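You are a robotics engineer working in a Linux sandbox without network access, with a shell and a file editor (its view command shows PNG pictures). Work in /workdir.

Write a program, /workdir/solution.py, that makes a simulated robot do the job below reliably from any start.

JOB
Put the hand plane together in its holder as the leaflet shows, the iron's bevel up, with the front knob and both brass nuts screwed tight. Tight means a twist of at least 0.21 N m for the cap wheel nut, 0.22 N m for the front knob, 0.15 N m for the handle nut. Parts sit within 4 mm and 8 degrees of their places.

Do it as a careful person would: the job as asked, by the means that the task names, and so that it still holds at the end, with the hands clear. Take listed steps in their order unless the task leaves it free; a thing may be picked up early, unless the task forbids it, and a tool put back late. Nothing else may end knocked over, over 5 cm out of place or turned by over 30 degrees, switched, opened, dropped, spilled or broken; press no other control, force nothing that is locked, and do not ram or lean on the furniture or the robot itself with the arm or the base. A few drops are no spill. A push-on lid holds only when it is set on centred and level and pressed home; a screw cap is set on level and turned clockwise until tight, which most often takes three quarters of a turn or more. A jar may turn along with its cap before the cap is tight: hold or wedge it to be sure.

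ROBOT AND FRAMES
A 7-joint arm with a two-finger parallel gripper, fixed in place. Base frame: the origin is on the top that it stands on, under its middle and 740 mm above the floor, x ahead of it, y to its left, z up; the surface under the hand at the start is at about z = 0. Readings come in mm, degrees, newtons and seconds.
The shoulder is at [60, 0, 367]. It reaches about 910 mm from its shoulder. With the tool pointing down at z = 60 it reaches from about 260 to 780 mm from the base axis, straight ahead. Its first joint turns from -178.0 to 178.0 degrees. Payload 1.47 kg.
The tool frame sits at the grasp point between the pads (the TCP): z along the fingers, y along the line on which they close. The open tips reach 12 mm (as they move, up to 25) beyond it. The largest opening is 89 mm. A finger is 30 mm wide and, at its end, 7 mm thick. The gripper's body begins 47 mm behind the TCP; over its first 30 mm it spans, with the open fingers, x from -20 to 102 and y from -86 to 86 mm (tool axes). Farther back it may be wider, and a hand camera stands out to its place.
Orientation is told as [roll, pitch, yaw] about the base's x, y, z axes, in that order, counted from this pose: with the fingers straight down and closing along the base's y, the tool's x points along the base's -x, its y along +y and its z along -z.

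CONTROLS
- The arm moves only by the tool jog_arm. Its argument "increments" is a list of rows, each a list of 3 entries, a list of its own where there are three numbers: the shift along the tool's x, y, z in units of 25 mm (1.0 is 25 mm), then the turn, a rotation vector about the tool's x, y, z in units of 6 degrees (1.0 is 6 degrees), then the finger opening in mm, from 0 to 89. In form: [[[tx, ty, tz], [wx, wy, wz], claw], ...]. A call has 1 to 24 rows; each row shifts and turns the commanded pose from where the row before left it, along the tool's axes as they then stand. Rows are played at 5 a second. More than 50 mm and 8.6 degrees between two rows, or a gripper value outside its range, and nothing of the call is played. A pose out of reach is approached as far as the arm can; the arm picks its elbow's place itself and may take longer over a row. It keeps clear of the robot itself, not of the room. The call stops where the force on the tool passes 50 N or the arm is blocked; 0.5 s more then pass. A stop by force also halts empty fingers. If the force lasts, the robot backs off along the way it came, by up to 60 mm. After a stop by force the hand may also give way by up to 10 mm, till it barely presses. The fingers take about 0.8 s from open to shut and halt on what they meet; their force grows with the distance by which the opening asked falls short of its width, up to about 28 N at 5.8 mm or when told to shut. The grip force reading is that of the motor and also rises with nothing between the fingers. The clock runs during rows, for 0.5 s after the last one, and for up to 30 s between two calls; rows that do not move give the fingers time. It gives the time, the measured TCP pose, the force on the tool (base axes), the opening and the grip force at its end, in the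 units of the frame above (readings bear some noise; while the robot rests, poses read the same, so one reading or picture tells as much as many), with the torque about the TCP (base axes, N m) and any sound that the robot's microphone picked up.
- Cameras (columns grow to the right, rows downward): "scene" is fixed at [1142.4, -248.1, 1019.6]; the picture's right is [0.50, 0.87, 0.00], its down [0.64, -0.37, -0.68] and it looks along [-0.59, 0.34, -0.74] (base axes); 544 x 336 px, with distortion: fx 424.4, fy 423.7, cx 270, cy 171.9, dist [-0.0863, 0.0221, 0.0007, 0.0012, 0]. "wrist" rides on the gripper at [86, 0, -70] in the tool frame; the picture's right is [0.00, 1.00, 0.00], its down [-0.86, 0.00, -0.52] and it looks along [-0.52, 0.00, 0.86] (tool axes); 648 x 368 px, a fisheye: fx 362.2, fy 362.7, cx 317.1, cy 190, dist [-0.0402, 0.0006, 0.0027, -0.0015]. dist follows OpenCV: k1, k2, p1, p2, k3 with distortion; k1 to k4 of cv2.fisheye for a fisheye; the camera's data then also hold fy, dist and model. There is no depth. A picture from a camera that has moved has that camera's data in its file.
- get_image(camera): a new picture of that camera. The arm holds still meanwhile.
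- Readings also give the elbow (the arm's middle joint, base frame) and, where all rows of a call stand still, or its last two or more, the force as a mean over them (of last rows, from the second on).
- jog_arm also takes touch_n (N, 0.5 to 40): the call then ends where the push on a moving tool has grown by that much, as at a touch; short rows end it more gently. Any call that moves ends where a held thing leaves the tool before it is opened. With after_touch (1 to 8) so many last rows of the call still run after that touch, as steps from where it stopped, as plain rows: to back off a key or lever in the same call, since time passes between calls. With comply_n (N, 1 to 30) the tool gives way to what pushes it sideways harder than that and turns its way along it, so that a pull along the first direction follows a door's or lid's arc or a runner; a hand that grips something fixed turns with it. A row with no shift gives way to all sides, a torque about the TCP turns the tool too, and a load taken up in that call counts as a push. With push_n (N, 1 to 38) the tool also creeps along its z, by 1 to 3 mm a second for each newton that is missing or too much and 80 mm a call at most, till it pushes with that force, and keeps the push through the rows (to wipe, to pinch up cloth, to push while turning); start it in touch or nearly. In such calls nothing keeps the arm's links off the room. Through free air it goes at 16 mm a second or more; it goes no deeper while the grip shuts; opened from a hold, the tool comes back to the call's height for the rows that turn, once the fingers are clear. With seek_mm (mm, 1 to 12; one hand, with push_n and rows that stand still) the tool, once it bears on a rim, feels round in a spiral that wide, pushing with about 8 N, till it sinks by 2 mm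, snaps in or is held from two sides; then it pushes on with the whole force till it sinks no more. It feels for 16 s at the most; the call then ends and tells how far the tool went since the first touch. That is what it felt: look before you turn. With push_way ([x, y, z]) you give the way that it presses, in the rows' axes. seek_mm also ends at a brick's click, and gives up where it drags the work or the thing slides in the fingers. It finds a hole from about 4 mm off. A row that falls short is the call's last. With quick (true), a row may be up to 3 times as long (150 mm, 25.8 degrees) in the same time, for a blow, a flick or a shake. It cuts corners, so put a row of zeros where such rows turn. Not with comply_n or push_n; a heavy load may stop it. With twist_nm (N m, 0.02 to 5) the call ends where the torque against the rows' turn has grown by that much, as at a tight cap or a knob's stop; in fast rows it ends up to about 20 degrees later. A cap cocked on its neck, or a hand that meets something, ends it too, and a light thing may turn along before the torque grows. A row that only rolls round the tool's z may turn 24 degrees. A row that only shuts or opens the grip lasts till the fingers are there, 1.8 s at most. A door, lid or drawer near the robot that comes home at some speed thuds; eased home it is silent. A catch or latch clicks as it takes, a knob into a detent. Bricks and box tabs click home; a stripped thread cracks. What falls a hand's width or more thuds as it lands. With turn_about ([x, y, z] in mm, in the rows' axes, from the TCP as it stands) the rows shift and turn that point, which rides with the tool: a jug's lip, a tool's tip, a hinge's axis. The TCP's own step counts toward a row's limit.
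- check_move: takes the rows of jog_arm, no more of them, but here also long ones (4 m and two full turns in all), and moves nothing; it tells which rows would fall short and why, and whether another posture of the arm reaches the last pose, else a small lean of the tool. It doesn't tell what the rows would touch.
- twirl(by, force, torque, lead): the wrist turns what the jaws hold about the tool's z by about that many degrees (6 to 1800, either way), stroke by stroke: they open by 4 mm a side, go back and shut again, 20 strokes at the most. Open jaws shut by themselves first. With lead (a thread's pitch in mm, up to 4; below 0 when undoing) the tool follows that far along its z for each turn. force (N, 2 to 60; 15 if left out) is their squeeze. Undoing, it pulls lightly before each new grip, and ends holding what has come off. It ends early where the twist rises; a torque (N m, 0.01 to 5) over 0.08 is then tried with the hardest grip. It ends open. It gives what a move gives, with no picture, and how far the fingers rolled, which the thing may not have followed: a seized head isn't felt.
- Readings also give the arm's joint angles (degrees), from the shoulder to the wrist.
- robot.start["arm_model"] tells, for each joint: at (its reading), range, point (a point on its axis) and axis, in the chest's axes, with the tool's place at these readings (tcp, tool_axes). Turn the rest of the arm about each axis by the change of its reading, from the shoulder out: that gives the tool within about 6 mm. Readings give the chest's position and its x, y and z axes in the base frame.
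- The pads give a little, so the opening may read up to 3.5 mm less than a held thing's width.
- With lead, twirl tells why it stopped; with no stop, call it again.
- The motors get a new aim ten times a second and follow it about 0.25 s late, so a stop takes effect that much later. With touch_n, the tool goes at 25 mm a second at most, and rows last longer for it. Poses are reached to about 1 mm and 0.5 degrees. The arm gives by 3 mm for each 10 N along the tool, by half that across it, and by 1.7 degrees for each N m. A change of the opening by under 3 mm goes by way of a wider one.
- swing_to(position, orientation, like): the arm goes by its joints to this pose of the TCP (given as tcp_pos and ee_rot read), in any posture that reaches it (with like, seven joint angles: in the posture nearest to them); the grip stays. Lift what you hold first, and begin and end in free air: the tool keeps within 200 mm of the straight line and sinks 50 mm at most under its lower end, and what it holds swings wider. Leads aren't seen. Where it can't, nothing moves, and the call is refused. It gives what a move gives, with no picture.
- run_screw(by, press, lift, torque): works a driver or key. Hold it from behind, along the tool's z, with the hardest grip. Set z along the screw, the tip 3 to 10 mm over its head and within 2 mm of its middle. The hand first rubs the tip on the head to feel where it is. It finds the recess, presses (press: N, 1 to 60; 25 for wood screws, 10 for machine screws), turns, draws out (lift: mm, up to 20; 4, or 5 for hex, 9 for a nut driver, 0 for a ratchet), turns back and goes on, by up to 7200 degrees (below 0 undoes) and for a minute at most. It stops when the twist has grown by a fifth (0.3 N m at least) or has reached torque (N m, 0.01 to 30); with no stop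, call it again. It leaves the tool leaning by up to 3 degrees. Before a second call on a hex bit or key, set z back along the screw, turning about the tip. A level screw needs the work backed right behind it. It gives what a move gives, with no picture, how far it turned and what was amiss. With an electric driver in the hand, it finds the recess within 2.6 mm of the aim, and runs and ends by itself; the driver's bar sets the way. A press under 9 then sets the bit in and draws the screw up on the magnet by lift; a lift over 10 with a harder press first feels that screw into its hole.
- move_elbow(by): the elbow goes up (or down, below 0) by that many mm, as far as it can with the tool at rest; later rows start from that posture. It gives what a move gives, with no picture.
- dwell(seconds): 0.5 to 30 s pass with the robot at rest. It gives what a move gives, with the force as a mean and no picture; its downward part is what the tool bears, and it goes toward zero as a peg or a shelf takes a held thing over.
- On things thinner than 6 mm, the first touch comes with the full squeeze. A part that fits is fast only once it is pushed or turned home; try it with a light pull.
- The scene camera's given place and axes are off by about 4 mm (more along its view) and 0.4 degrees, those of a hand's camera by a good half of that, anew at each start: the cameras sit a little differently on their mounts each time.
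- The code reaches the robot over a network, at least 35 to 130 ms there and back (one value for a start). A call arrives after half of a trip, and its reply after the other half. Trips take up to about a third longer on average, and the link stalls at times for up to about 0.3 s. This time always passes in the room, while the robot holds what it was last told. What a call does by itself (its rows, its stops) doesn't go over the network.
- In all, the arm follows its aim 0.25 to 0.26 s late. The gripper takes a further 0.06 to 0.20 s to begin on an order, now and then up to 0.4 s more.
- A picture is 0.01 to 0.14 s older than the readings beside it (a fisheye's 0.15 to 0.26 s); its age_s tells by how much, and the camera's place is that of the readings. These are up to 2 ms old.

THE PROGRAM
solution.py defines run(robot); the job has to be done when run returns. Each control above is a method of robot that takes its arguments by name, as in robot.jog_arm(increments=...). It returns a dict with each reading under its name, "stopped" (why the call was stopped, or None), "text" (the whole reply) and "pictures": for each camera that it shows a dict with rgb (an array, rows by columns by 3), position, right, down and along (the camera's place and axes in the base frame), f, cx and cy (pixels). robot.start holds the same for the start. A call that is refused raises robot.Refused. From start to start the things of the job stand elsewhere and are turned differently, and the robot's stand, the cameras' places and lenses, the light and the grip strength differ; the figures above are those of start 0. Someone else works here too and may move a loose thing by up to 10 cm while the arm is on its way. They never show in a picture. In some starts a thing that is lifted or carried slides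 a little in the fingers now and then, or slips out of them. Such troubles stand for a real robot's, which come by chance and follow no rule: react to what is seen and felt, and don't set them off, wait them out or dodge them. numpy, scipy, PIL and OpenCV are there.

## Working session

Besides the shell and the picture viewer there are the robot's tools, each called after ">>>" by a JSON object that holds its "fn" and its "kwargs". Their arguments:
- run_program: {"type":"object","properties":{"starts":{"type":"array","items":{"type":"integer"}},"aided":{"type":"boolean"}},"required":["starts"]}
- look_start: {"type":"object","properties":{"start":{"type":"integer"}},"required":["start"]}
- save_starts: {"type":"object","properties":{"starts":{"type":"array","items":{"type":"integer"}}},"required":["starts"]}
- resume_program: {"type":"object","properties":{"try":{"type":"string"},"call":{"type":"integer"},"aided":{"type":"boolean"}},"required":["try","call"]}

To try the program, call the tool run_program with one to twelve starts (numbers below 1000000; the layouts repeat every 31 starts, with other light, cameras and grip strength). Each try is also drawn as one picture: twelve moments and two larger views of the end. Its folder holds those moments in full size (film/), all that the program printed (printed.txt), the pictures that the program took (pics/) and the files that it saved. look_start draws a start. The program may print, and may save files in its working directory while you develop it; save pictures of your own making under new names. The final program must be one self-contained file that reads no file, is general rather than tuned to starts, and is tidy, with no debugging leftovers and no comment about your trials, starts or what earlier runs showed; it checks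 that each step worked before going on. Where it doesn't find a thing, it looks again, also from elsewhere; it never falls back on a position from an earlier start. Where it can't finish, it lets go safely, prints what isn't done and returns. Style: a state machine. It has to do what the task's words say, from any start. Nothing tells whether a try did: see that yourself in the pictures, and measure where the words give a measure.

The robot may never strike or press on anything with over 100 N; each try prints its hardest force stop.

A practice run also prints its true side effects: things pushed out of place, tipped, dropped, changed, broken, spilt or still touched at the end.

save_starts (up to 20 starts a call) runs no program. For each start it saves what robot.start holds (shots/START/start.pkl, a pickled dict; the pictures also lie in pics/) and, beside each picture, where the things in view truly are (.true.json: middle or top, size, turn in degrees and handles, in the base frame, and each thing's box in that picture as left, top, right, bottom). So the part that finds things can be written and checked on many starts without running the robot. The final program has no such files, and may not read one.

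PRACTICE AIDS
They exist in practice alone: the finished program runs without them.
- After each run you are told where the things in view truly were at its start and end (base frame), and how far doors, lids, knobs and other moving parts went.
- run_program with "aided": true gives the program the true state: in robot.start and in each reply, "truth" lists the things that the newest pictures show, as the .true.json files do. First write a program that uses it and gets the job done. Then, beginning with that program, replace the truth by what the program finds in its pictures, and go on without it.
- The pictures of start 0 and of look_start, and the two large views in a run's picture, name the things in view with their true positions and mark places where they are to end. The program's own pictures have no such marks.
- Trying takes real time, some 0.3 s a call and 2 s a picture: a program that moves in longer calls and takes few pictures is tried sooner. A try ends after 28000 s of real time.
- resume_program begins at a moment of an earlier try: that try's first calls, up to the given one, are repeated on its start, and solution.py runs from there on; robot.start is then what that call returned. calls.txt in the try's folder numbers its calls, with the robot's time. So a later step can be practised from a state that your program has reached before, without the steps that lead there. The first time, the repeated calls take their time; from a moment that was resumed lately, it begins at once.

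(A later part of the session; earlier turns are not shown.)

```bash
cd /workdir/dev; cat m6_job.py
```

```text
# ---------------------------------------------------------------- the job

SETBACKS_PER_PART, APPROACHES_PER_PART, MISSES_BEFORE_NUDGE = 16, 30, 3
FIRM_STROKES, FIRM_STEPS, FIRM_STEP, FIRM_MARGIN = 4, 24, 1.5, 1.3
TWIST_FACTORS = (1.6, 1.6, 1.5, 1.5, 1.4, 1.3, 1.2, 1.1, 1.1, 1.05, 1.0, 1.0)
SEARCH_OFFSETS = np.vstack([np.zeros((1, 3)), ring((0, 0, 0), 0.9, n=6)[[0, 3, 1, 4, 2, 5]], ring((0, 0, 0), 1.8, n=8)])
SWEEPS = ((0, -90, (400, 450)), (-60, -200, (330, 400)), (60, 20, (330, 400)))


def bearing(point):
    return np.degrees(np.arctan2(point[1], point[0] - SHOULDER[0]))


class Job:
    """The state machine. Each state is a method that returns the next state, or raises Trouble."""

    def __init__(self, robot):
        self.robot, self.arm, self.world = robot, Arm(robot), World(Chain(robot.start))
        self.views, self.record = [], []
        self.begin_part()

    def begin_part(self):
        self.grasp = self.hold = None
        self.failed, self.pushed, self.setbacks, self.approaches = [], [], 0, 0
        self.stood, self.examined, self.tight = True, False, False
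        self.thread_left, self.axis = THREAD_LENGTH, Z

    @property
    def part(self):
        return PARTS[len(self.world.fitted)]

    @property
    def seat(self):
        return self.world.plane @ self.part.seat

    @property
    def held(self):
        """The held part's pose in the tool's frame, or None."""
        return self.hold and self.hold.pose

    def run(self, state):
        while state:
            try:
                state = state()
            except Exception as trouble:
                print(f"{self.part.name}: {trouble}")
                self.setbacks += 1
                if self.setbacks <= SETBACKS_PER_PART:
                    state = self.recover
                else:
                    state = None if state == self.give_up else self.give_up
        left = [part.name for part in PARTS if part not in self.world.fitted]
        print("Not fitted: " + ", ".join(left) if left else "The plane is assembled.")

    # -- ways and views

    def cloud(self):
        """Points on the hand and on what it holds, in the tool's frame."""
        points = hand_points(round(self.arm.width))
        return points if self.held is None else np.vstack([points, apply(self.held, self.part.cloud)])

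    def plain_posture(self):
        """Joint angles with the hand high over the bench and each joint far from its limits."""
        holder = self.world.holder
        way = 10 if holder is None else bearing(apply(holder, (0, -150, 0)))
        return np.array([way, -8, 0, 118, 0, 70, np.clip(self.arm.joints[6], -140, 140)])

    def unwind(self):
        """Takes the arm joint by joint to the plain posture."""
        arm, world = self.arm, self.world
        arm.aim = arm.tool
        stopped = arm.line(raised(arm.tool, max(280 - arm.tool[2, 3], 0)), still=2)
        q, plain = arm.joints, self.plain_posture()
        poses = world.chain.poses_through([q, np.r_[plain[:4], q[4:]], plain])
        room = min(world.clearance(apply(pose, self.cloud())) for pose in poses)
        if stopped or room < 10 or arm.play(poses, still=2):
            raise Trouble("the arm is twisted and does not get free")
        note("unwound", q, arm.now["joint angles"])
        if np.abs(arm.now["joint angles"] - plain).max() > 40:
            with contextlib.suppress(self.robot.Refused):
                arm.call("swing_to", position=arm.now["tcp_pos"], orientation=arm.now["ee_rot"], like=plain.tolist())
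            note("swung", arm.now["joint angles"], arm.now["stopped"])

    def travel(self, goal, opening=None):
        """Goes to a pose by a free way. Returns False if there is none."""
        arm, world, holding = self.arm, self.world, self.hold is not None
        cloud = self.cloud() if opening is None else np.vstack([self.cloud(), hand_points(opening)])
        if arm.control in (None, "jog_arm") and world.clearance(apply(arm.tool, self.cloud())) > 10:
            if abs(arm.joints[4]) > 100 or arm.flipped and not holding:
                self.unwind()
            elif abs(np.prod(np.sin(np.radians(arm.joints[1:3])))) > 0.2:
                arm.call("move_elbow", by=200)
        way = world.route(arm.tool, arm.joints, goal, cloud, holding)
        plain = world.chain.forward(self.plain_posture())[0]
        if way is None and world.route(arm.tool, arm.joints, plain, cloud, False) is None:
            self.unwind()
            way = world.route(arm.tool, arm.joints, goal, cloud, holding)
        if way is None:
            return False
        arm.aim, arm.claw = arm.tool, arm.claw if opening is None else opening
        if arm.play(way[1::2] or way, still=2):
            raise Trouble(f"the arm was stopped on its way ({arm.now['stopped']})")
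        if norm(untwist(inv(goal) @ arm.tool)) > 8:
            raise Trouble("the arm did not get where it was sent")
        return True

    def look_at(self, target, yaws, elevations, distances):
        """A picture of a point from the first of these places that the arm gets to, in a list."""
        for distance, elevation, yaw in itertools.product(distances, elevations, yaws):
            pose = camera_pose(target, yaw, elevation, distance)
            if self.world.posture(pose, hand_points(89), 20) is not None and self.travel(pose, 89):
                return [self.arm.look()]
        return []

    def look_down(self, target, distances, turn=0):
        yaws = bearing(target) + turn + np.array([0, 40, -40, 90, -90])
        return self.look_at(target, yaws, (75, 60, 90, 50), distances)

    def sweep(self, turn, y, distances):
        """Pictures along the whole bench."""
        targets = [apply(self.world.holder, (x, y, 0)) for x in (-290, 0, 290)]
        targets.sort(key=lambda t: norm(t - self.arm.tool[:3, 3]))
        return [view for target in targets for view in self.look_down(target, distances, turn)]

    def picture_plane(self):
        """New pictures from the places of the last record of the plane, each linked to its earlier one."""
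        views = []
        for before in sorted(self.record, key=lambda v: norm((v.tool - self.arm.tool)[:3, 3])):
            if self.travel(before.tool, 89):
                self.arm.settle(before.tool, 1.0, 2)
                views.append(self.arm.look())
                views[-1].before = before
        return views

    def take_stock(self, views, least, wanted=PARTS):
        """Notes where loose things stand in these views. Returns those that were seen."""
        world, found = self.world, {}
        wanted = [thing for thing in wanted if thing not in world.fitted]
        seen = sorted((s for view in views for s in sightings(view, world, wanted)), key=lambda s: -s[0])
        for score, part, pose in seen:
            if (part not in found and score > (least if part is self.part else max(least, 0.7 * (part in world.loose)))
                    and all(norm((pose - other)[:2, 3]) > 22 for other in found.values())):
                found[part] = pose
        note("stock", *["%s %.2f%s" % (p.name, k, "" if p in found and found[p] is q else "-") for k, p, q in seen if k > 0.5][:14])
        world.loose.update(found)
        if IRON in found:
            world.loose.setdefault(IRON_REST, raised(found[IRON], -REST_HEIGHT))
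        return found

    # -- finding things

    def find_holder(self):
        """Finds the holder and the leaflet; looks from other places too until they show clearly."""
        arm, world = self.arm, self.world
        arm.line(raised(arm.tool, max(350 - arm.tool[2, 3], 0)), 45)
        self.views = []
        for turn in (None, 40, -30, 5):
            if turn is not None:
                place = apply(frame((SHOULDER[0], 0, 0), turn), (330, 0, 380))
                any(self.travel(tool_pose(place, turn + side)) for side in (-25, 25))
            self.views.append(arm.look())
            scene = View(self.robot.get_image(camera="scene")["pictures"]["scene"])
            holder, leaflet, score = find_fixtures(self.views + [scene])
            if score > 0.8:
                break
        if score < 0.7:
            raise Trouble("the holder and the leaflet are not to be seen")
        world.holder, world.plane, world.leaflet = holder, holder, leaflet
        return self.survey

    def survey(self):
        """Looks over the whole bench, from other sides too while a part is missing."""
        views, self.views = self.views, []
        for sweep in SWEEPS:
            views += self.sweep(*sweep)
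            if len(self.take_stock(views, 0.6)) == len(PARTS):
                break
        return self.calibrate

    def calibrate(self):
        """Measures the holder's place and the camera's seat on the hand, and makes a first record of the plane."""
        arm, world, views, record = self.arm, self.world, [], []
        for x, turn, elevations, distances in ((-125, 90, (60, 70), (190, 230)), (-125, 0, (65, 75), (190, 230)),
                                               (125, 0, (75, 65), (260, 290)), (125, 90, (60, 70), (260, 290)),
                                               (125, 180, (65, 75), (260, 290)), (-125, 180, (75, 65), (190, 230))):
            yaws = heading(world.holder) + turn + np.array([0, 25, -25])
            views += self.look_at(apply(world.holder, (x, 0, 14)), yaws, elevations, distances)
        for turn, elevations in ((135, (55, 65)), (90, (80, 70)), (45, (55, 65))):
            yaws = heading(world.holder) + turn + np.array([0, 15, -15, 30, -30])
            record += self.look_at(apply(world.holder, (0, 0, 30)), yaws, elevations, (320, 360))
        holder, mount = world.holder, arm.mount
        for reach in (10, 4, 2):
            holder, mount, count = calibrate(views + record, holder, mount, reach)
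        note("calibrated", len(views), len(record), count, untwist(inv(NOMINAL_MOUNT) @ mount), holder[:2, 3], heading(holder))
        if count < 10:
            raise Trouble("the holder's screws are not to be seen")
        world.holder, arm.mount, self.record = holder, mount, record
        note("studs", stud_contrast(views, holder), stud_contrast(views, holder @ frame(yaw=180)))
        world.plane = max((holder, holder @ frame(yaw=180)), key=lambda plane: stud_contrast(views, plane))
        return self.size_up

    def search(self):
        """Looks for the part round the place where it was last, then on the plane, then all over the bench."""
        world, tried = self.world, []
        last = world.loose.pop(self.part, self.arm.tool)[:3, 3] * (1, 1, 0)
        near_plane = PLANE.distance(world.plane, last[None])[0] < 60
        looks = [lambda: self.look_down(last, (330, 380, 430)), self.picture_plane][::-1 if near_plane else 1]
        for look in looks + [functools.partial(self.sweep, *sweep) for sweep in SWEEPS]:
            views = look()
            for spot in sorted(clues(views, world, self.part), key=lambda s: norm((s - last)[:2])):
                if all(norm(spot - other) > 35 for other in tried):
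                    tried.append(spot)
                    if self.examine(spot, [view for view in views if view.before]):
                        return self.resume
        world.loose = {other: pose for other, pose in world.loose.items() if not other.looks_like(self.part)}
        self.take_stock(views, 0.6)
        raise Trouble("it is not to be seen")

    def examine(self, spot, plane_views):
        """Looks at a spot from all round. Returns whether the part is there, and notes how it lies."""
        world, part, views = self.world, self.part, []
        note("examine", spot)
        if PLANE.distance(world.plane, spot[None])[0] < part.size / 2 + 15:
            views = list(plane_views) or self.picture_plane()
        for turn in (-100, 20, 140):
            views += self.look_at(spot, bearing(spot) + turn + np.array([0, 30, -30, 60, -60, 100, -100]),
                                  (58, 68, 48, 38), part.size + np.array([190, 250]))
        self.take_stock(views[-3:], 0.7, [other for other in world.loose if not other.looks_like(part)])
        knocked = {other: world.loose.pop(other) for other in PARTS
                   if other in world.loose and norm((world.loose[other][:3, 3] - spot)[:2]) < 150
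                   and is_gone(views, other, world.loose[other])}
        score, pose = find_pose(views, world, part, spot)
        note("found", score, *[v.index for v in views], "knocked", *[other.name for other in knocked])
        if score > 0.5:
            self.note_found(views, pose)
        for other, before in knocked.items():
            spots = sorted(clues(views[-2:], world, other), key=lambda s: norm(s - before[:3, 3]))
            found = [find_pose(views, world, other, s) for s in spots[:3]]
            world.loose[other] = max(found + [(0.6, before)], key=lambda f: f[0])[1]
            note("   neighbour", other.name, [f[0] for f in found], world.loose[other][:3, 3], tilt_of(world.loose[other]))
        return score > 0.5

    def note_found(self, views, pose):
        """Notes how the part lies, once it is clear which way up it is."""
        world, part = self.world, self.part
        note(*[show(view, part, pose) for view in views][:0])
        if part is IRON and not self.in_seat(pose):
            pose = by_its_bevel(views, pose)
        if part is HANDLE_NUT and pose[:3, 2] @ self.axis < 0:
            pose = pose @ NUT_REVERSED
        self.axis = pose[:3, 2]
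        if world.stands(part, pose):
            pose = frame((*pose[:2, 3], world.height_of(part, pose[:3, 3])), heading(pose))
        world.loose[part], self.examined = pose, True

    def in_seat(self, pose, above=0.0):
        """Whether the part at this pose is in its seat, or at most that far straight above it."""
        off = apply(pose, self.part.middle) - apply(self.seat, self.part.middle)
        return norm(off - np.clip(off[2], 0, above) * Z) < 2.5 and angle_between(self.part, pose, self.seat) < 6

    def resume(self):
        """Goes on according to where the part was found."""
        pose = self.world.loose[self.part]
        if self.in_seat(pose) and (self.tight or not self.part.round):
            self.views = self.picture_plane()
            return self.book
        if self.part is HANDLE_NUT and self.in_seat(pose @ NUT_REVERSED, THREAD_LENGTH):
            self.axis = Z  # if it does not lift off its rod, it is on its thread after all
        return self.regrip if self.part.round and self.in_seat(pose, THREAD_LENGTH) else self.approach

    # -- taking a part

    def choose_grasp(self, pose):
        """The grasps that the hand gets to, the best first. Fetches like those that failed are left out."""
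        world, part, yaw = self.world, self.part, split_turn(self.arm.tool)[1]
        if world.stands(part, pose):
            fitting = sorted(part.grasps, key=lambda g: (
                not part.round and world.chain.solve(self.seat @ g.tool) is None,
                g.cost + abs(wrap(split_turn(pose @ g.tool)[1] - yaw)) / 400))
< truncated lines 280-364 >
..., 0], Z)
        starts = [frame(away / norm(away) * shift) @ level for shift in ((0, -3, 3, -6, 6) if self.stood else (0,))]
        fits = [fit_edges([view], pieces, marks, start, spread, (3, 2, 2), on_mat=self.stood) for start in starts]
        level, share = max(fits, key=lambda fit: fit[1])
        note("located", level[:2, 3], heading(level @ lying), share)
        show(view, part, level @ lying)
        if share < (0.35 if self.stood else 0.2):
            raise Trouble("it does not lie where it was seen")
        self.world.loose[part] = level @ lying

    def pick(self):
        """Grips the part, checks the grip by its width, and lifts it."""
        arm, world, part, grasp = self.arm, self.world, self.part, self.grasp
        arm.line(hover_over(world.loose[part] @ grasp.tool, 45), still=2)
        self.locate(arm.look(), world.loose[part])
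        tool = world.loose[part] @ grasp.tool
        self.failed.append(tool)
        if not arm.line(hover_over(tool, 2), 8, touch_n=4):
            arm.line(tool, still=1)
            arm.settle(tool, (0.6, 1.0, 0.5))
        if norm((arm.tool - tool)[:3, 3]) > 5:
            note("short", untwist(inv(tool) @ arm.tool), arm.now["contact_force"])
            raise Trouble("the fingers did not get to it")
        arm.grip(0, 2)
        note("gripped", arm.width, arm.now["grip_force"], arm.now["contact_force"], untwist(inv(tool) @ arm.tool))
        if arm.width < 1.5 or abs(arm.width - grasp.width) > (3 if grasp in part.grasps else 7):
            raise Trouble("the fingers did not close on it")
        self.hold = Hold(arm.look(), part, twist(untwist(inv(arm.tool) @ tool) * (1, 0, 1, 0, 1, 0)) @ inv(grasp.tool))
        self.tight = self.examined = False
        del world.loose[part]
        self.lift()
        self.failed.clear()
        note("lifted", arm.width, arm.now["contact_force"])
        return self.carry if grasp in part.grasps else self.put_down

    def lift(self):
        """Raises the hand, straight up if it can, until it and what it holds are clear."""
        arm, world = self.arm, self.world
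        for _ in range(6):
            points = apply(arm.tool, self.cloud())
            if world.clearance(points) > 12 and points[:, 2].min() > 40:
                return
            ways = [raised(arm.tool, 45), raised(hover_over(arm.tool, 30), 20), hover_over(arm.tool, 45)]
            least = min(world.clearance(points) - 1, 5)
            goal = next((w for w in ways if world.posture(w, self.cloud(), least) is not None), ways[0])
            arm.aim = arm.tool
            if arm.line(goal, 5, touch_n=12):
                raise Trouble(f"the hand was stopped in lifting ({arm.now['stopped']})")

    def check_hold(self):
        """Sees how the part lies in the fingers now. Returns how sure that is, about 1 at best."""
        if self.arm.width < 1.5:
            raise Trouble("it has slipped out of the fingers")
        return self.hold.follow(self.arm.look())

    def release_poses(self):
        """The tool's poses for setting the held part on open mat, where it can be taken afresh."""
        world, part, here = self.world, self.part, self.arm.tool
        spots = apply(world.holder, [(x, y, 0) for x in range(-330, 331, 30) for y in range(-360, -109, 25)])
        stretch = np.abs(norm(spots[:, :2] - SHOULDER[:2]) - 480)
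        room = np.array([world.clearance(spot[None] + 10 * Z) for spot in spots]) - part.size / 2
        order = norm(spots - here[:3, 3]) / 4 + stretch / 3 - np.minimum(room, 80)
        spots = [spots[i] for i in np.argsort(order) if room[i] > 30 and stretch[i] < 140][:40]

        def suits(tool):
            pose = frame((*(tool @ self.held)[:2, 3], 0), heading(tool @ self.held))
            return (world.posture(raised(tool, 3), hand_points(self.grasp.opening), 8) is not None
                    and (tilt_of(tool @ self.held) > 20
                         or any(can_pick(world, part, pose, g) for g in part.grasps[:None if part.round else 1])))

        costs, turns = releases(part, self.held, self.grasp)
        turns = turns[np.argsort(costs)]
        leans = np.array([tilt_of(turn @ DOWN) for turn in turns])
        for turn in turns[[0, 2, 6, 15] + [np.argmax(leans < most) for most in (56, 36, 16)]]:
            tools = (frame(spot, split_turn(here)[1] - split_turn(turn)[1] + swing) @ turn
                     for spot in spots for swing in (0, 30, -30, 60, -60, 90, -90, 135, -135, 180))
            yield from itertools.islice(filter(suits, tools), 10)

    def put_down(self):
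        """Sets the part down as nearly upright as the hand can."""
        arm, world, part = self.arm, self.world, self.part
        self.check_hold()
        for tool in self.release_poses():
            if self.travel(raised(tool, 30)):
                break
        else:
            raise Trouble("there is no room to set it down")
        if not arm.line(raised(tool, 6), 5, touch_n=4):
            arm.line(raised(tool, -4 - abs(self.hold.slid)), 2, touch_n=3)
        pose = arm.tool @ self.held
        self.axis = pose[:3, 2]
        note("put down", untwist(inv(tool) @ arm.tool), "tilt", tilt_of(pose), "low", apply(pose, part.corners)[:, 2].min())
        for opening in (min(arm.width + 4, 89), self.grasp.opening):
            arm.grip(opening, 2)
        self.hold = None
        arm.line(hover_over(arm.tool, 40), 8)
        self.lift()
        world.loose[part] = frame((*pose[:2, 3], 0), heading(pose))
        return self.size_up if self.stood and tilt_of(pose) < 15 else self.search

    # -- fitting a part

    def seat_tool(self, gap, offset=(0, 0, 0)):
        """The tool's pose with the held part that far over its seat."""
        seat = frame(offset) @ raised(self.seat, gap)
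        if self.part.round:
            seat = frame(seat[:3, 3], heading(self.world.holder) + 90 - split_turn(inv(self.held))[1])
        return seat @ inv(self.held)

    def gap(self):
        """How far the held part's nose is over its seat."""
        return (apply(self.arm.tool @ self.held, self.part.nose) - apply(self.seat, self.part.nose))[2]

    def carry(self):
        """Brings the held part over its seat."""
        hover = self.seat_tool(self.part.rims[0] + 14)
        while self.world.clearance(apply(hover, self.cloud())) < 10 and hover[2, 3] < 400:
            hover = raised(hover, 5)
        if not self.travel(hover):
            raise Trouble("there is no way to its seat")
        return self.insert

    def lower(self, offset):
        """Lowers the held part slowly past each rim. Returns whether it got to its seat or thread."""
        arm, part = self.arm, self.part
        end = THREAD_LENGTH * part.round
        for rim in part.rims:
            for _ in range(3):
                if self.gap() < rim + 2.5 or not arm.line(self.seat_tool(rim + 1.5, offset), 4, touch_n=12):
                    break
            arm.line(self.seat_tool(rim - 4, offset), 0.5, touch_n=15)
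            note("rim", rim, (apply(inv(self.world.plane) @ arm.tool @ self.held, part.nose) - apply(part.seat, part.nose)), arm.now["contact_force"])
            self.check_hold()
            if self.gap() > max(rim - 2, end + 1.2):
                return False
        if self.gap() > end + 1:
            arm.line(self.seat_tool(end, offset), 1.5, touch_n=10)
            note("end", (apply(inv(self.world.plane) @ arm.tool @ self.held, part.nose) - apply(part.seat, part.nose)), arm.now["contact_force"])
            self.check_hold()
        return self.gap() < end + 2.5

    def feel_thread(self, offset):
        """Presses the handle nut lightly on its thread. If it slides past, it is upside down."""
        self.arm.line(self.seat_tool(THREAD_LENGTH - 5, offset), 0.5, touch_n=5)
        self.check_hold()
        if self.gap() < THREAD_LENGTH - 2.5:
            self.hold = Hold(self.arm.look(), self.part, self.held @ NUT_REVERSED)
            raise Trouble("it is upside down")

    def insert(self):
        """Puts the part into its seat; where it catches, lifts it and tries a little aside."""
        arm, part = self.arm, self.part
        if self.check_hold() < 0.78 or self.hold.shifted(14, 8) or abs(arm.width - self.grasp.width) > 4:
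            raise Trouble("it has shifted in the fingers")
        for offset in SEARCH_OFFSETS:
            arm.close_in([self.seat_tool(part.rims[0] + height, offset) for height in (9, 7, 5, 3.5, 2)])
            if self.lower(offset):
                self.thread_left, self.axis = THREAD_LENGTH, Z
                if part is HANDLE_NUT:
                    self.feel_thread(offset)
                return self.tighten if part.round else self.release
            arm.line(raised(arm.aim, part.rims[0] + 6 - self.gap()), 5)
            self.check_hold()
            if self.hold.shifted(9, 2):
                raise Trouble("it has shifted in the fingers")
        raise Trouble("it does not go into its seat")

    def regrip(self):
        """Brings the open fingers round a part that sits on its thread."""
        arm, part = self.arm, self.part
        self.grasp = part.grasps[0]
        self.thread_left = np.clip((self.world.loose[part] - self.seat)[2, 3], 0, THREAD_LENGTH)
        tool = tool_pose((self.seat @ self.grasp.tool)[:3, 3] + self.thread_left * Z, heading(self.world.holder) + 90)
        if not self.travel(raised(tool, 60), self.grasp.opening):
            raise Trouble("there is no way to its seat")
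        if arm.line(tool, 5, touch_n=6):
            raise Trouble("the fingers met something on the way to it")
        arm.settle(tool)
        return self.tighten

    def tighten(self):
        """Screws the part down until the twist rises, or for more turns than its thread has."""
        arm, part, turned, stopped = self.arm, self.part, 0.0, None
        self.hold, self.world.loose[part] = None, self.seat
        while turned < 360 * (THREAD_LENGTH / THREAD_PITCH + 2) and "twist" not in (stopped or ""):
            stopped = arm.call("twirl", by=1800 if turned else 200, force=15, torque=1.2 * part.torque,
                               lead=THREAD_PITCH)
            turned += max(arm.now["fingers rolled"], 60)
            arm.claw = arm.width
            left = max(self.thread_left - turned / 360 * THREAD_PITCH, 0)
            arm.settle(tool_pose((self.seat @ part.grasps[0].tool)[:3, 3] + left * Z, split_turn(arm.tool)[1]))
        note("turned", turned)
        return self.firm_up

    def grip_afresh(self):
        """Takes the screwed part anew with the hardest grip, and with room for the wrist to turn on."""
        arm, grasp = self.arm, self.part.grasps[0]
        arm.grip(grasp.opening, 2)
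        tool = tool_pose((self.seat @ grasp.tool)[:3, 3], split_turn(arm.tool)[1] + 72 * (arm.joints[6] > 0))
        arm.line(tool, still=1)
        arm.settle(tool)
        arm.grip(0, 3)

    def firm_up(self):
        """Turns the part on by small steps, till the twist read between them is well over what is asked."""
        arm, part, best = self.arm, self.part, 0.0
        for _ in range(FIRM_STROKES):
            self.grip_afresh()
            twists = [0.0] * 3
            for _ in range(FIRM_STEPS):
                if arm.line(arm.aim @ frame(yaw=FIRM_STEP)):
                    raise Trouble(f"the hand was stopped in turning it ({arm.now['stopped']})")
                twists.append(arm.now["moment"][2])
                best = max(best, np.mean(twists[-4:]))
                if best >= FIRM_MARGIN * part.torque:
                    return self.count_as_tight(best)
            note("firm", "best", best, "grip", arm.now["grip_force"], arm.now["contact_force"], self.true_yaw(), " ".join("%d" % round(100 * t) for t in twists[3:]))
        if best < 0.6 * part.torque:
            self.axis = -self.axis
            raise Trouble("it does not get tight")
        return self.force_home

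    def force_home(self):
        """Where the fingers slip, they twist hardest in a steady turn: sees how high the twist rises in one."""
        arm, part = self.arm, self.part
        for factor in TWIST_FACTORS:
            self.grip_afresh()
            stopped = arm.play([arm.aim @ frame(yaw=3 * k) for k in range(1, 25)], twist_nm=factor * part.torque)
            note("steady", factor, stopped, arm.now["joint angles"][6], self.true_yaw())
            if stopped:
                return self.count_as_tight(factor * part.torque)
        raise Trouble("the fingers slip before it is tight")

    def count_as_tight(self, twist_reached):
        print(f"{self.part.name}: tightened with {twist_reached:.2f} N m")
        self.tight = True
        return self.release

    def release(self):
        """Lets go of the part in its seat and raises the hand."""
        arm = self.arm
        arm.grip(max(self.grasp.width + 10, arm.width), 2)
        self.hold, self.world.loose[self.part] = None, self.seat
        arm.line(raised(arm.tool, 50), 12)
        return self.inspect

    def inspect(self):
        """Sees that the part is in its seat."""
        part, self.views = self.part, self.picture_plane()
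        pose, share = fit_edges(self.views, part.pieces, part.marks, self.seat,
                                (2, 2, 2, 2, 2, 0 if part.round else 2), (4, 3, 2), on_mat=False)
        note("seated", untwist(inv(self.seat) @ pose), share, len(self.views))
        note(*[show(view, part, pose) for view in self.views][:0])
        if share < 0.5 or not self.in_seat(pose):
            raise Trouble("it is not seen in its seat")
        return self.book

    def book(self):
        """Counts the part as fitted, and keeps the last pictures as the new record of the plane."""
        world = self.world
        for view in self.views:
            self.record[self.record.index(view.before)], view.before = view, None
        del world.loose[self.part]
        world.fitted.append(self.part)
        self.begin_part()
        return self.size_up if len(world.fitted) < len(PARTS) else None

    # -- when a step has failed

    def recover(self):
        """Gets clear, sets down what is still held, and looks for the part again."""
        arm = self.arm
        arm.aim = arm.tool
        arm.play([], 2)
        if self.hold is None or arm.width < 1.5:
            self.hold = None
            arm.grip(min(max(arm.width + 10, arm.claw), 89), 2)
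        self.lift()
        if self.hold:
            return self.put_down
        return self.search if self.record else self.find_holder

    def give_up(self):
        """Sets down what is held, lets go and gets clear."""
        arm = self.arm
        if self.hold and arm.width > 1.5:
            try:
                self.put_down()
            except Trouble:
                arm.line(moved_to(arm.tool, arm.tool[:3, 3] * (1, 1, 0)), 5, touch_n=3)
        self.hold = None
        arm.grip(min(arm.width + 15, 89), 2)
        self.lift()


def run(robot):
    job = Job(robot)
    job.run(job.find_holder)
```

```bash
cd /workdir/dev; sed -n 276,368p m6_job.py; cat m5_arm.py
```

```text
        if world.stands(part, pose):
            fitting = sorted(part.grasps, key=lambda g: (
                not part.round and world.chain.solve(self.seat @ g.tool) is None,
                g.cost + abs(wrap(split_turn(pose @ g.tool)[1] - yaw)) / 400))
            yield from (grasp for grasp in fitting if can_pick(world, part, pose, grasp))

        def usable(grasps, margin):
            new = (g for g in grasps if all(norm(untwist(inv(tool) @ pose @ g.tool)) > 18 for tool in self.failed))
            return (grasp for grasp in new if can_pick(world, part, pose, grasp, margin))

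        others = fetches(part, pose)
        yield from itertools.chain(usable(others, 3), usable(others, 1))
        yield from usable(cramped_fetches(world, part, pose), 1)

    def size_up(self):
        """Sees from both sides which way round a standing part is."""
        world, part, views = self.world, self.part, []
        if part not in world.loose or not world.stands(part, world.loose[part]):
            return self.search
        if part.round:
            return self.approach
        pose = world.loose[part]
        for side in (90, -90):
            views += self.look_at(apply(pose, part.middle), heading(pose) + side + np.array([0, 25, -25, 50, -50]),
                                  (65, 55, 78), part.size + np.array([110, 160]))
        if part not in self.take_stock(views, 0.6):
            return self.search
        if part is IRON:
            world.loose[part] = by_its_bevel(views, world.loose[part])
        return self.approach

    def approach(self):
        """Goes over the part and sees that it is still there."""
        arm, world, part = self.arm, self.world, self.part
        self.approaches += 1
        if self.approaches > APPROACHES_PER_PART:
            return self.give_up
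        if len(self.failed) >= MISSES_BEFORE_NUDGE:
            return self.nudge
        pose = world.loose[part]
        for grasp in itertools.islice(self.choose_grasp(pose), 8):
            tool = pose @ grasp.tool
            if any(self.travel(hover_over(tool, h), grasp.opening) for h in (100, 70)) and arm.reaches(tool):
                break
        else:
            return self.nudge
        self.grasp, self.stood = grasp, world.stands(part, pose)
        note("grasp", grasp in part.grasps, "w", grasp.width, "lean", tilt_of(pose @ grasp.tool @ DOWN), "cost", grasp.cost, "stood", self.stood)
        if self.examined:
            return self.pick
        view = arm.look()
        seen = self.take_stock([view], 0.5).get(part)
        if seen is None:
            return self.search
        turn = 0 if part.round else wrap(2 * (heading(seen) - heading(pose))) / 2
        if norm((seen - pose)[:3, 3]) > 12 or abs(turn) > 12:
            return self.size_up
        self.locate(view, frame(seen[:3, 3], heading(pose) + turn))
        return self.pick

    def nudge(self):
        """Pushes a part that the fingers cannot take towards open room, each time in a new way."""
        arm, world, part = self.arm, self.world, self.part
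        new = (push for push in pushes(world, part, world.loose[part])
               if all(norm(untwist(inv(tool) @ push[0])) > 18 for tool in self.pushed))
        for first, last in itertools.islice(new, 12):
            if self.travel(hover_over(first, 50), 0) and arm.reaches(first):
                break
        else:
            self.failed.clear()
            raise Trouble("the hand does not get to it")
        note("push", first[:3, 3], last[:3, 3], split_turn(first))
        self.pushed.append(first)
        if arm.line(first, 5, touch_n=4):
            raise Trouble("the fingers met something on the way to it")
        arm.settle(first, 0.6, 3)
        arm.line(last, 3, touch_n=6)
        self.failed.clear()
        arm.line(hover_over(arm.tool, 15), 5, touch_n=6)
        self.lift()
        return self.search

    def locate(self, view, pose):
        """Refines the part's place and heading on a close picture."""
        part, level = self.part, frame(pose[:3, 3])
        lying = inv(level) @ pose
        pieces, marks = ([apply(lying, points) for points in group] for group in (part.pieces, part.marks))
        spread = bench_spread(part) if self.stood else (0.5, 0.5, 0, 0, 0, 1)
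        away = np.cross(view.pose[:3, 0], Z)
        starts = [frame(away / norm(away) * shift) @ level for shift in ((0, -3, 3, -6, 6) if self.stood else (0,))]
        fits = [fit_edges([view], pieces, marks, start, spread, (3, 2, 2), on_mat=self.stood) for start in starts]
        level, share = max(fits, key=lambda fit: fit[1])
        note("located", level[:2, 3], heading(level @ lying), share)


# ---------------------------------------------------------------- moving

class Arm:
    """The arm and its hand; `aim` is the pose that it was last told to take."""

    def __init__(self, robot):
        self.robot, self.now, self.mount = robot, robot.start, NOMINAL_MOUNT
        self.aim, self.claw, self.control = self.tool, 89.0, None

    @property
    def tool(self):
        return frame(self.now["tcp_pos"], *self.now["ee_rot"][::-1]) @ DOWN

    @property
    def joints(self):
        """The joint angles; of the two sets that give the arm its shape, the one with the third near zero."""
        q = np.array(self.now["joint angles"], float)
        return np.r_[wrap(q[0] + 180), -q[1], wrap(q[2] + 180), q[3:]] if self.flipped else q

    @property
    def flipped(self):
        """Whether the shoulder has turned over, which leaves its joints little room."""
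        return abs(self.now["joint angles"][2]) >= 90

    @property
    def width(self):
        return self.now["gripper_width"]

    def call(self, control, **arguments):
        """Runs a control after which the arm holds the pose that it has reached."""
        self.now = getattr(self.robot, control)(**arguments)
        self.aim, self.control = self.tool, control
        return self.now["stopped"]

    def play(self, poses, still=0, **options):
        """Goes through the poses, with a pause at each sharp corner. Returns why it stopped, or None."""
        steps, last, before = [], self.aim, np.zeros(3)
        for pose in poses:
            shift = pose[:3, 3] - last[:3, 3]
            if min(norm(shift), norm(before)) > 12 and shift @ before < 0.7 * norm(shift) * norm(before):
                steps.append(np.zeros(6))
            steps.append(untwist(inv(last) @ pose))
            last, before = pose, shift
        rows = [[(s[:3] / 25).tolist(), (s[3:] / 6).tolist(), float(self.claw)] for s in steps + [np.zeros(6)] * still]
        for first in range(0, len(rows), 24):
            if self.call("jog_arm", increments=rows[first:first + 24], **options):
                return self.now["stopped"]
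        self.aim = last
        return None

    def line(self, goal, step=25.0, still=0, **options):
        """Goes straight to a pose in rows no longer than `step`."""
        shift, turn = goal[:3, 3] - self.aim[:3, 3], untwist(inv(self.aim) @ goal)[3:]
        n = int(max(1, np.ceil(norm(shift) / step), np.ceil(norm(turn) / 6)))
        poses = [moved_to(self.aim @ twist(np.r_[0, 0, 0, turn * u]), self.aim[:3, 3] + shift * u)
                 for u in np.arange(1, n + 1) / n]
        return self.play(poses, still, **options)

    def reaches(self, goal):
        """Whether the robot would go straight to a pose."""
        step = untwist(inv(self.aim) @ goal)
        row = [(step[:3] / 25).tolist(), (step[3:] / 6).tolist(), float(self.claw)]
        return "fall short" not in self.robot.check_move(increments=[row])["text"]

    def settle(self, goal, within=(0.4, 0.4, 0.8), tries=6):
        """Corrects the aim by the readings until the tool is that near to a pose."""
        for _ in range(tries):
            error = untwist(inv(self.tool) @ goal)
            if np.all(np.abs(error[:3]) <= within) and norm(error[3:]) < 0.3:
                break
            self.aim = moved_to(self.tool, self.tool[:3, 3] + 0.2 * (goal[:3, 3] - self.tool[:3, 3]))
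            self.line(goal, still=1)
        self.aim = goal

    def close_in(self, poses):
        """Goes through the poses, and corrects the aim by the mean error of the readings at them."""
        for count, pose in enumerate(poses, 1):
            if self.line(pose, 10, still=int(count == 1), touch_n=15):
                return
            self.aim = pose @ twist(untwist(inv(pose) @ self.tool) / count)

    def grip(self, opening, still=1):
        self.claw = opening
        self.play([], still)

    def look(self):
        picture = self.robot.get_image(camera="wrist")["pictures"]["wrist"]
        return View(picture, self.tool, self.mount, self.width)


def camera_pose(target, yaw, elevation, distance):
    """The tool's pose at which the wrist camera looks down at a point from that angle and distance."""
    tool = frame(yaw=yaw, pitch=elevation - 58.85) @ DOWN
    camera = tool @ NOMINAL_MOUNT
    return moved_to(tool, np.asarray(target) - camera[:3, 2] * distance - camera[:3, 3])
```

```bash
cd /workdir/dev; cat m4_plan.py
```

```text
# ---------------------------------------------------------------- planning

class Chain:
    """The arm's kinematics, from the model that the robot gives."""

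    def __init__(self, start):
        model = start["arm_model"]
        chest = np.array(start["chest position"])
        self.at, self.range = np.array(model["at"]), np.array(model["range"])
        self.points, self.axes = np.array(model["point"]) + chest, np.array(model["axis"])
        self.axes /= norm(self.axes)[:, None]
        self.tool = frame(np.array(model["tcp"]) + chest)
        self.tool[:3, :3] = Rotation.from_matrix(np.array(model["tool_axes"]).T).as_matrix()

    def forward(self, q):
        """The tool's pose, and a point on each joint's axis with its direction."""
        turn, shift, points, axes = np.eye(3), np.zeros(3), [], []
        for point, axis, angle in zip(self.points, self.axes, np.radians(q - self.at)):
            points.append(turn @ point + shift)
            axes.append(turn @ axis)
            turn = turn @ cv2.Rodrigues(axis * angle)[0]
            shift = points[-1] - turn @ point
        pose = frame(shift)
        pose[:3, :3] = turn
        return pose @ self.tool, np.array(points), np.array(axes)

    def solve(self, tool, seed=None):
        """Joint angles with the elbow up and some room to each limit, or None."""
        if norm(apply(tool, (0, 0, -247)) - SHOULDER) > 722:
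            return None
        if seed is None:
            wrist = apply(tool, (0, 0, -247)) - SHOULDER
            way = np.degrees(np.arctan2(wrist[1], wrist[0]))
            far = norm(wrist[:2])
            q = np.array([way, np.interp(far, [200, 700], [0, 65]), 0, np.interp(far, [200, 700], [160, 55]),
                          0, 35, wrap(way - split_turn(tool)[1] - 180)])
        else:
            q = np.array(seed, float)
        for _ in range(40):
            pose, points, axes = self.forward(q)
            turn = cv2.Rodrigues(tool[:3, :3] @ pose[:3, :3].T)[0].ravel()
            error = np.r_[tool[:3, 3] - pose[:3, 3], 200 * turn]
            if norm(error) < 0.5:
                break
            jacobian = np.vstack([np.cross(axes, pose[:3, 3] - points).T, 200 * axes.T])
            gain = jacobian.T @ np.linalg.inv(jacobian @ jacobian.T + 30 * np.eye(6))
            relax = -0.3 * np.radians(q) * [0, 0, 1, 0, 0.1, 0, 0] * min(1.0, norm(error) / 20)
            step = np.degrees(gain @ error + relax - gain @ (jacobian @ relax))
            q = q + step * min(1.0, 20 / np.abs(step).max())
        else:
            return None
        if seed is None:
            q[6] = wrap(q[6])
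        roomy = np.all((q > self.range[:, 0] + 9) & (q < self.range[:, 1] - 9))
        return q if roomy and q[3] > 36 else None

    def poses_through(self, postures, step=3.0):
        """The tool's poses while the joints go evenly from each posture to the next."""
        return [self.forward(q)[0] for a, b in zip(postures, postures[1:])
                for q in np.linspace(a, b, int(norm(b - a) / step) + 2)[1:]]

    def forearm(self, q):
        """Points along the links from the elbow to the flange."""
        points = self.forward(q)[1]
        return np.vstack([np.linspace(points[3], points[4], 6), np.linspace(points[4], points[6], 4)])


LINK_RADIUS = 58
PALM = np.vstack([box_points((-27, -53, -80), (27, 53, -42), 10), box_points((-37, -53, -150), (37, 53, -80)),
                  box_points((-57, -21, -115), (-35, 21, -75), 10), box_points((75, -14, -100), (108, 14, -61), 10),
                  np.linspace((38, 0, -124), (80, 0, -90), 7)])


@functools.cache
def hand_points(opening):
    tip, side = tip_reach(opening), opening / 2
    knuckle = np.array([0, np.interp(opening, [10, 89], [57, 88]), np.interp(opening, [10, 60, 89], [-38, -52, -68])])
    finger = np.vstack([box_points((-15, side, tip - 15), (15, side + 7, tip), 6),
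                        box_points((-15, side, tip - 48), (15, side + 13, tip - 15), 8),
                        *(np.linspace((x, side + 13, tip - 38), knuckle + (x, 0, 0), 6) for x in (-8, 8)),
                        np.linspace(knuckle, (0, 50, -88), 4)])
    return np.vstack([finger, finger * [1, -1, 1], PALM])


class World:
    """What is known of the bench, and the free room that it leaves."""

    def __init__(self, chain):
        self.chain = chain
        self.holder = self.plane = self.leaflet = None
        self.loose = {}
        self.fitted = []

    def height_of(self, part, point):
        """The height of what a part near this point lies on."""
        rest = self.loose.get(IRON_REST)
        resting = part is IRON and (rest is None or norm((point - rest[:3, 3])[:2]) < 35)
        return REST_HEIGHT if resting else 0.0

    def stands(self, part, pose):
        """Whether a part at this pose stands the right way up on the mat or on its rest."""
        return tilt_of(pose) < 6 and abs(pose[2, 3] - self.height_of(part, pose[:3, 3])) < 3

    def room_distance(self, points):
        """The distance of each point from the robot's stand, the walls and the leaflet."""
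        found = [box_distance(points, (-135, -130, 60), (135, 210, 100)) - 5,
                 post_distance(points, (0, 0), 112, 70), post_distance(points, SHOULDER[:2], 66, 420),
                 post_distance(points, (-100, 165), 45, 2000)]
        if self.holder is not None:
            local = apply(inv(self.holder), points)
            found += [BACK_WALL - local[:, 1], SIDE_WALLS - np.abs(local[:, 0])]
        if self.leaflet is not None:
            local = apply(inv(self.leaflet), points)
            lean = np.radians(LEAFLET_LEAN)
            found.append(np.maximum(
                box_distance(local, (-LEAFLET_WIDTH / 2, 0, 0), (LEAFLET_WIDTH / 2, LEAFLET_DEPTH, LEAFLET_HEIGHT)),
                local[:, 2] * np.sin(lean) - local[:, 1] * np.cos(lean)))
        return np.min(found, axis=0)

    def clearance(self, points, without=None):
        """The least distance of the points from anything but the bench top and one part."""
        least = self.room_distance(points).min()
        points = points[points[:, 2] < 200]
        if len(points) == 0:
            return least
        found = [part.distance(pose, points) for part, pose in self.loose.items() if part is not without]
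        if self.plane is not None:
            found.append(PLANE.distance(self.plane, points))
            found += [part.distance(self.plane @ part.seat, points) for part in self.fitted]
        return min([least] + [d.min() for d in found])

    def free(self, tool, q, cloud, margin, without=None, link_margin=LINK_RADIUS):
        points = apply(tool, cloud)
        links = self.chain.forearm(q)
        return (points[:, 2].min() > min(margin, 0.0) - 0.5 and self.clearance(points, without) > margin
                and self.clearance(links) > link_margin and links[:, 2].min() > 78)

    def posture(self, tool, cloud, margin, without=None):
        """The joint angles at a pose if the arm reaches it and stands free there, else None."""
        if self.clearance(apply(tool, cloud), without) <= margin:
            return None
        q = self.chain.solve(tool)
        return q if q is not None and self.free(tool, q, cloud, margin, without) else None

    def route(self, start, q, goal, cloud, low):
        """The poses of a free way from `start` to `goal`, or None. A `low` way rises as late as it can."""
        q_goal = self.chain.solve(goal)
        if q_goal is None:
            return None
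        a, b = start[:3, 3], goal[:3, 3]
        turn = wrap(split_turn(goal)[1] - split_turn(start)[1])
        expected = (q_goal[0] + q_goal[2] - q[0] - q[2]) - (q_goal[6] - q[6])
        turn += 360 * round((expected - turn) / 360)
        ends = [self.clearance(apply(pose, cloud)) for pose in (start, goal)]
        between = (a[:2] + b[:2]) / 2 - SHOULDER[:2]
        detours = [[], [SHOULDER[:2] + between / max(norm(between), 1) * 420]]
        if self.holder is not None:
            xa, xb = (apply(inv(self.holder), p)[0] for p in (a, b))
            detours += [[apply(self.holder, (x, y, 0))[:2] for x in xs]
                        for y in (-40, -180) for xs in ([xa], [xb], [xa, xb], [0])]
        below = max(pose[2, 3] - apply(pose, cloud)[:, 2].min() for pose in (start, goal))
        back = (a - b) * (1, 1, 0) / max(norm((a - b)[:2]), 130)
        tries = [[a, np.r_[b[:2], a[2]] + d * back, b + d * back, b] for d in (100, 130) if low and b[2] > a[2] + 25]
        tries.append([a, b])
        for height in (below + 75, below + 160, below + 220, below + 300):
            z = max(height, min(a[2], b[2]))
            tries += [[a, np.r_[a[:2], max(z, a[2])], *(np.r_[xy, z] for xy in via), np.r_[b[:2], max(z, b[2])], b]
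                      for via in detours]
        for corners in tries:
            poses = interpolate(start, goal, corners, turn)
            if self.follows(poses, q, cloud, (a, b), ends):
                return poses
        return None

    def follows(self, poses, q, cloud, ends, end_clearances):
        """Whether the arm gets through these poses; the margin shrinks towards tight ends."""
        margins = [min([20.0] + [0.7 * c - 1 + 0.15 * norm(pose[:3, 3] - p)
                                 for p, c in zip(ends, end_clearances)]) for pose in poses]
        if any(self.clearance(apply(pose, cloud)) <= m for pose, m in zip(poses, margins)):
            return False
        misses, link_margin = 0, min(self.clearance(self.chain.forearm(q)) - 3, LINK_RADIUS)
        for i, (pose, margin) in enumerate(zip(poses, margins)):
            solved = self.chain.solve(pose, q)
            if solved is None and misses == i and i < 4:
                misses += 1
                continue
            if solved is None or not self.free(pose, solved, cloud, margin, link_margin=link_margin):
                return False
            q = solved
        return True


def interpolate(start, goal, corners, turn, step=22.0, step_turn=4.0):
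    """Poses along the corners; the hand turns on all legs but an upright first and last one."""
    (lean_a, yaw), (lean_b, _) = split_turn(start), split_turn(goal)
    legs = list(zip(corners, corners[1:]))
    shares = np.array([norm((b - a)[:2]) + 1e-3 * (len(legs) == 1 or 0 < i < len(legs) - 1)
                       for i, (a, b) in enumerate(legs)])
    done = np.r_[0, np.cumsum(shares)] / shares.sum()
    swing = abs(turn) + norm(lean_b - lean_a)
    poses = []
    for (a, b), s0, s1 in zip(legs, done, done[1:]):
        n = int(np.ceil(max(norm(b - a) / step, swing * (s1 - s0) / step_turn) / 2)) * 2
        for u in np.arange(1, n + 1) / max(n, 1):
            s = s0 + (s1 - s0) * u
            poses.append(tool_pose(a + (b - a) * u, yaw + turn * s, lean_a + (lean_b - lean_a) * s))
    return poses or [goal]


def hover_over(tool, distance):
    """The pose from which the hand comes in to a grasp."""
    return tool @ frame((0, 0, -distance))


def can_pick(world, part, pose, grasp, margin=3):
    """Whether the hand gets to a grasp, with the fingers open, and away again."""
    tool, cloud = pose @ grasp.tool, hand_points(grasp.opening)
    return (world.clearance(apply(tool, hand_points(grasp.width)), part) > margin - 1
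            and all(world.posture(hover_over(tool, h), cloud, margin + h / 15, part) is not None
                    for h in (0, 15, 35, 70))
            and all(part.distance(pose, apply(hover_over(tool, h), cloud)).min() > 2 for h in range(0, 60, 10)))


RELEASE_TURNS = np.array([frame(pitch=lean, roll=roll) @ DOWN
                          for lean in range(-70, 71, 5) for roll in (0, -10, 10, -20, 20, -30, 30)])


@functools.cache
def hand_corners(width, opening):
    points = np.vstack([hand_points(width), hand_points(opening)])
    return points[ConvexHull(points).vertices]


def releases(part, held, grasp):
    """The costs and the tool's poses for letting go of a held part over the mat at the origin.

    The cheapest leave the part upright, with the least way to fall and the least lean of the hand.
    """
    turns = np.concatenate([[moved_to(inv(held), 0)], RELEASE_TURNS])
    ups = turns[:, 2, :3].T
    part_low = (apply(held, part.corners) @ ups).min(0)
    height = np.maximum(-part_low, 1 - (hand_corners(grasp.width, grasp.opening) @ ups).min(0))
    tilt, lean = (np.degrees(np.arccos(np.clip(c, -1, 1))) for c in (held[:3, 2] @ ups, -ups[2]))
    turns[:, :3, 3] = -turns[:, :3, :3] @ apply(held, part.middle)
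    turns[:, 2, 3] = height
    costs = tilt / 4 + np.clip(tilt - 5, 0, 8) / 2 + (height + part_low) / 3 + lean / 30 + np.maximum(lean - 70, 0)
    return costs, turns


def pad_contact(part, grasp):
    """How surely the pads meet the part face to face, from 0 to 1."""
    points = apply(inv(grasp.tool), part.skin)
    depth = tip_reach(grasp.width) - points[:, 2]
    inset = np.min([depth, 34 - depth, 15 - np.abs(points[:, 0])], 0)
    between = (np.abs(points[:, 0]) < 15) & (depth > 0) & (depth < 48)
    faces = []
    for side in (-1, 1):
        out = np.where(between, side * points[:, 1], -np.inf)
        if abs(out.max() - grasp.width / 2) > 2:
            return 0.0
        faces.append(np.flatnonzero(out > out.max() - 0.6))
        faces[-1] = faces[-1][np.argsort(-inset[faces[-1]])[:40]]
    askew = norm(points[faces[0], None, ::2] - points[faces[1], ::2]).min()
    return min(1.0, *(inset[face[0]] / 6 for face in faces)) * (askew < 2 + 0.33 * grasp.width)


def fetches(part, pose):
    """Grasps that bring a part to a better place or stand it up, the most promising first."""
    found = []
    for pinch in part.pinches:
        for axis in pinch.directions(pose):
            slope = np.degrees(np.arcsin(np.clip(axis[2], -1, 1)))
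            base = frame(apply(pose, pinch.centre), np.degrees(np.arctan2(-axis[0], axis[1])), roll=slope)
            for lean, side, roll, (depth, play) in itertools.product(
                    range(-70, 71, 10) if abs(slope) < 50 else (), (0, 180), (0, -7, 7, -13, 13, -19, 19),
                    ((13, 15), (9, 15), (5, 15), (11, 8), (7, 8), (3, 8))):
                tips = base @ frame(pitch=lean) @ frame(yaw=side, roll=roll) @ frame((0, 0, -depth))
                grasp = Grasp(tips, pinch.width, play=play)
                lowest = apply(grasp.tool, hand_corners(grasp.width, grasp.opening))[:, 2].min()
                grasp.tool = inv(pose) @ raised(grasp.tool, max(0, 1 - lowest))
                if (contact := pad_contact(part, grasp)) > 0.5:
                    grasp.cost = (pinch.cost + abs(lean) / 20 + abs(roll) / 4 + abs(slope) / 10 + (15 - play) / 5
                                  + 4 * (1 - contact) + releases(part, inv(grasp.tool), grasp)[0].min())
                    found.append(grasp)
    return sorted(found, key=lambda grasp: grasp.cost)


def cramped_fetches(world, part, pose):
    """Grasps anywhere on a part that lies hemmed in, those with the most room and the surest hold first."""
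    chance, skin = np.random.default_rng(0), apply(pose, part.skin)

    def rated(tips):
        x, y, z = apply(inv(tips), skin).T
        across = y[(np.abs(x) < 15) & (z > 0) & (z < 48)]
        if len(across) == 0 or np.ptp(across) > 70:
            return np.inf, tips, None
        tips = tips @ frame((0, across.min() + np.ptp(across) / 2, 0))
        grasp = Grasp(inv(pose) @ tips, round(np.ptp(across)), play=7)
        if (contact := pad_contact(part, grasp)) < 0.4:
            return np.inf, tips, None
        hand = apply(pose @ grasp.tool, hand_points(grasp.opening))
        room = min(world.clearance(hand, part), part.distance(pose, hand).min(), hand[:, 2].min() + 2, 3)
        grasp.cost = tilt_of(tips) / 20 + norm(apply(inv(tips), skin.mean(0))[::2]) / 10 + 6 * (1 - contact) - 2 * room
        return grasp.cost, tips, grasp

    def improved(best):
        for spread in np.linspace(3, 0.5, 70):
            tried = rated(best[1] @ twist(chance.normal(size=6) * spread * (1, 0, 0.6, 2, 2, 2)))
            best = tried if tried[0] < best[0] else best
        return best[2]

    draws = chance.uniform((-180, -50, -30, -12, 2), (180, 50, 30, 12, 12), (5000, 5))
    tries = sorted((rated(frame(point, *draw[:3]) @ frame((draw[3], 0, -draw[4])))
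                    for point, draw in zip(chance.choice(skin, len(draws)), draws)), key=lambda tried: tried[0])
    return sorted((improved(tried) for tried in tries[:40] if tried[2]), key=lambda grasp: grasp.cost)


def freedom(world, part, pose):
    """How free a part lies: its distance from other things, from under the robot's stand and from the end of reach."""
    points = apply(pose, part.cloud)
    middle = points.mean(0, keepdims=True) * (1, 1, 0)
    return min(world.clearance(points + 3 * Z, part), world.room_distance(middle + 90 * Z)[0] / 2 - 35,
               (780 - norm(middle[0, :2] - SHOULDER[:2])) / 2)


def pushes(world, part, pose):
    """Straight pushes with shut fingers, as the tool's first and last pose; those that free a part most come first."""
    found, cloud, hull = [], hand_points(0), hand_corners(0, 0)
    for way in range(0, 360, 30):
        lane = frame(apply(pose, part.middle) * (1, 1, 0), way)
        points = apply(inv(lane) @ pose, part.skin)
        room = [freedom(world, part, frame(d * lane[:3, 0]) @ pose) for d in (15, 30, 45)]
        for height, side, yaw, pitch, roll in itertools.product(
                (1.5, 0.4 * points[:, 2].max()), np.array([0, 0.7, -0.7]) * points[:, 1].max(),
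                (90, -90, 0, 180), (0, 30, -30, 55, -55), (0, 22, -22)):
            tool = frame(yaw=yaw, pitch=pitch, roll=roll) @ DOWN
            hand = apply(tool, hull)
            lowest = hand[hand[:, 2] < hand[:, 2].min() + 1].mean(0)
            cost = (height / 4 + abs(side) / 4 + abs(pitch) / 8 + abs(roll) / 4
                    - min(room) - min(room[-1], 30) / 2)
            found.append((cost, lane @ frame((-part.size, side, height + 0.5) - lowest) @ tool, lane[:3, 0]))
    for _, first, way in sorted(found, key=lambda f: f[0]):
        if world.clearance(apply(frame(way * part.size / 2) @ first, PALM[::4]), part) < -20:
            continue
        for _ in range(8):
            gaps = part.distance(pose, apply(first, cloud))
            first = frame(way * min(gaps.min() - 3, part.size / 2)) @ first
        if gaps.min() > 4 or cloud[gaps.argmin(), 2] < 0:
            continue
        way_in = [hover_over(first, h) for h in (0, 20, 50)]
        if (all(part.distance(pose, apply(tool, cloud)).min() > 2 for tool in way_in)
                and all(world.posture(tool, cloud, 1, part) is not None for tool in way_in)):
            steps = list(itertools.takewhile(lambda tool: world.posture(tool, cloud, 1, part) is not None,
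                                             (frame(way * d) @ first for d in range(10, 61, 10))))
            if len(steps) >= 3:
                yield first, steps[-1]
```

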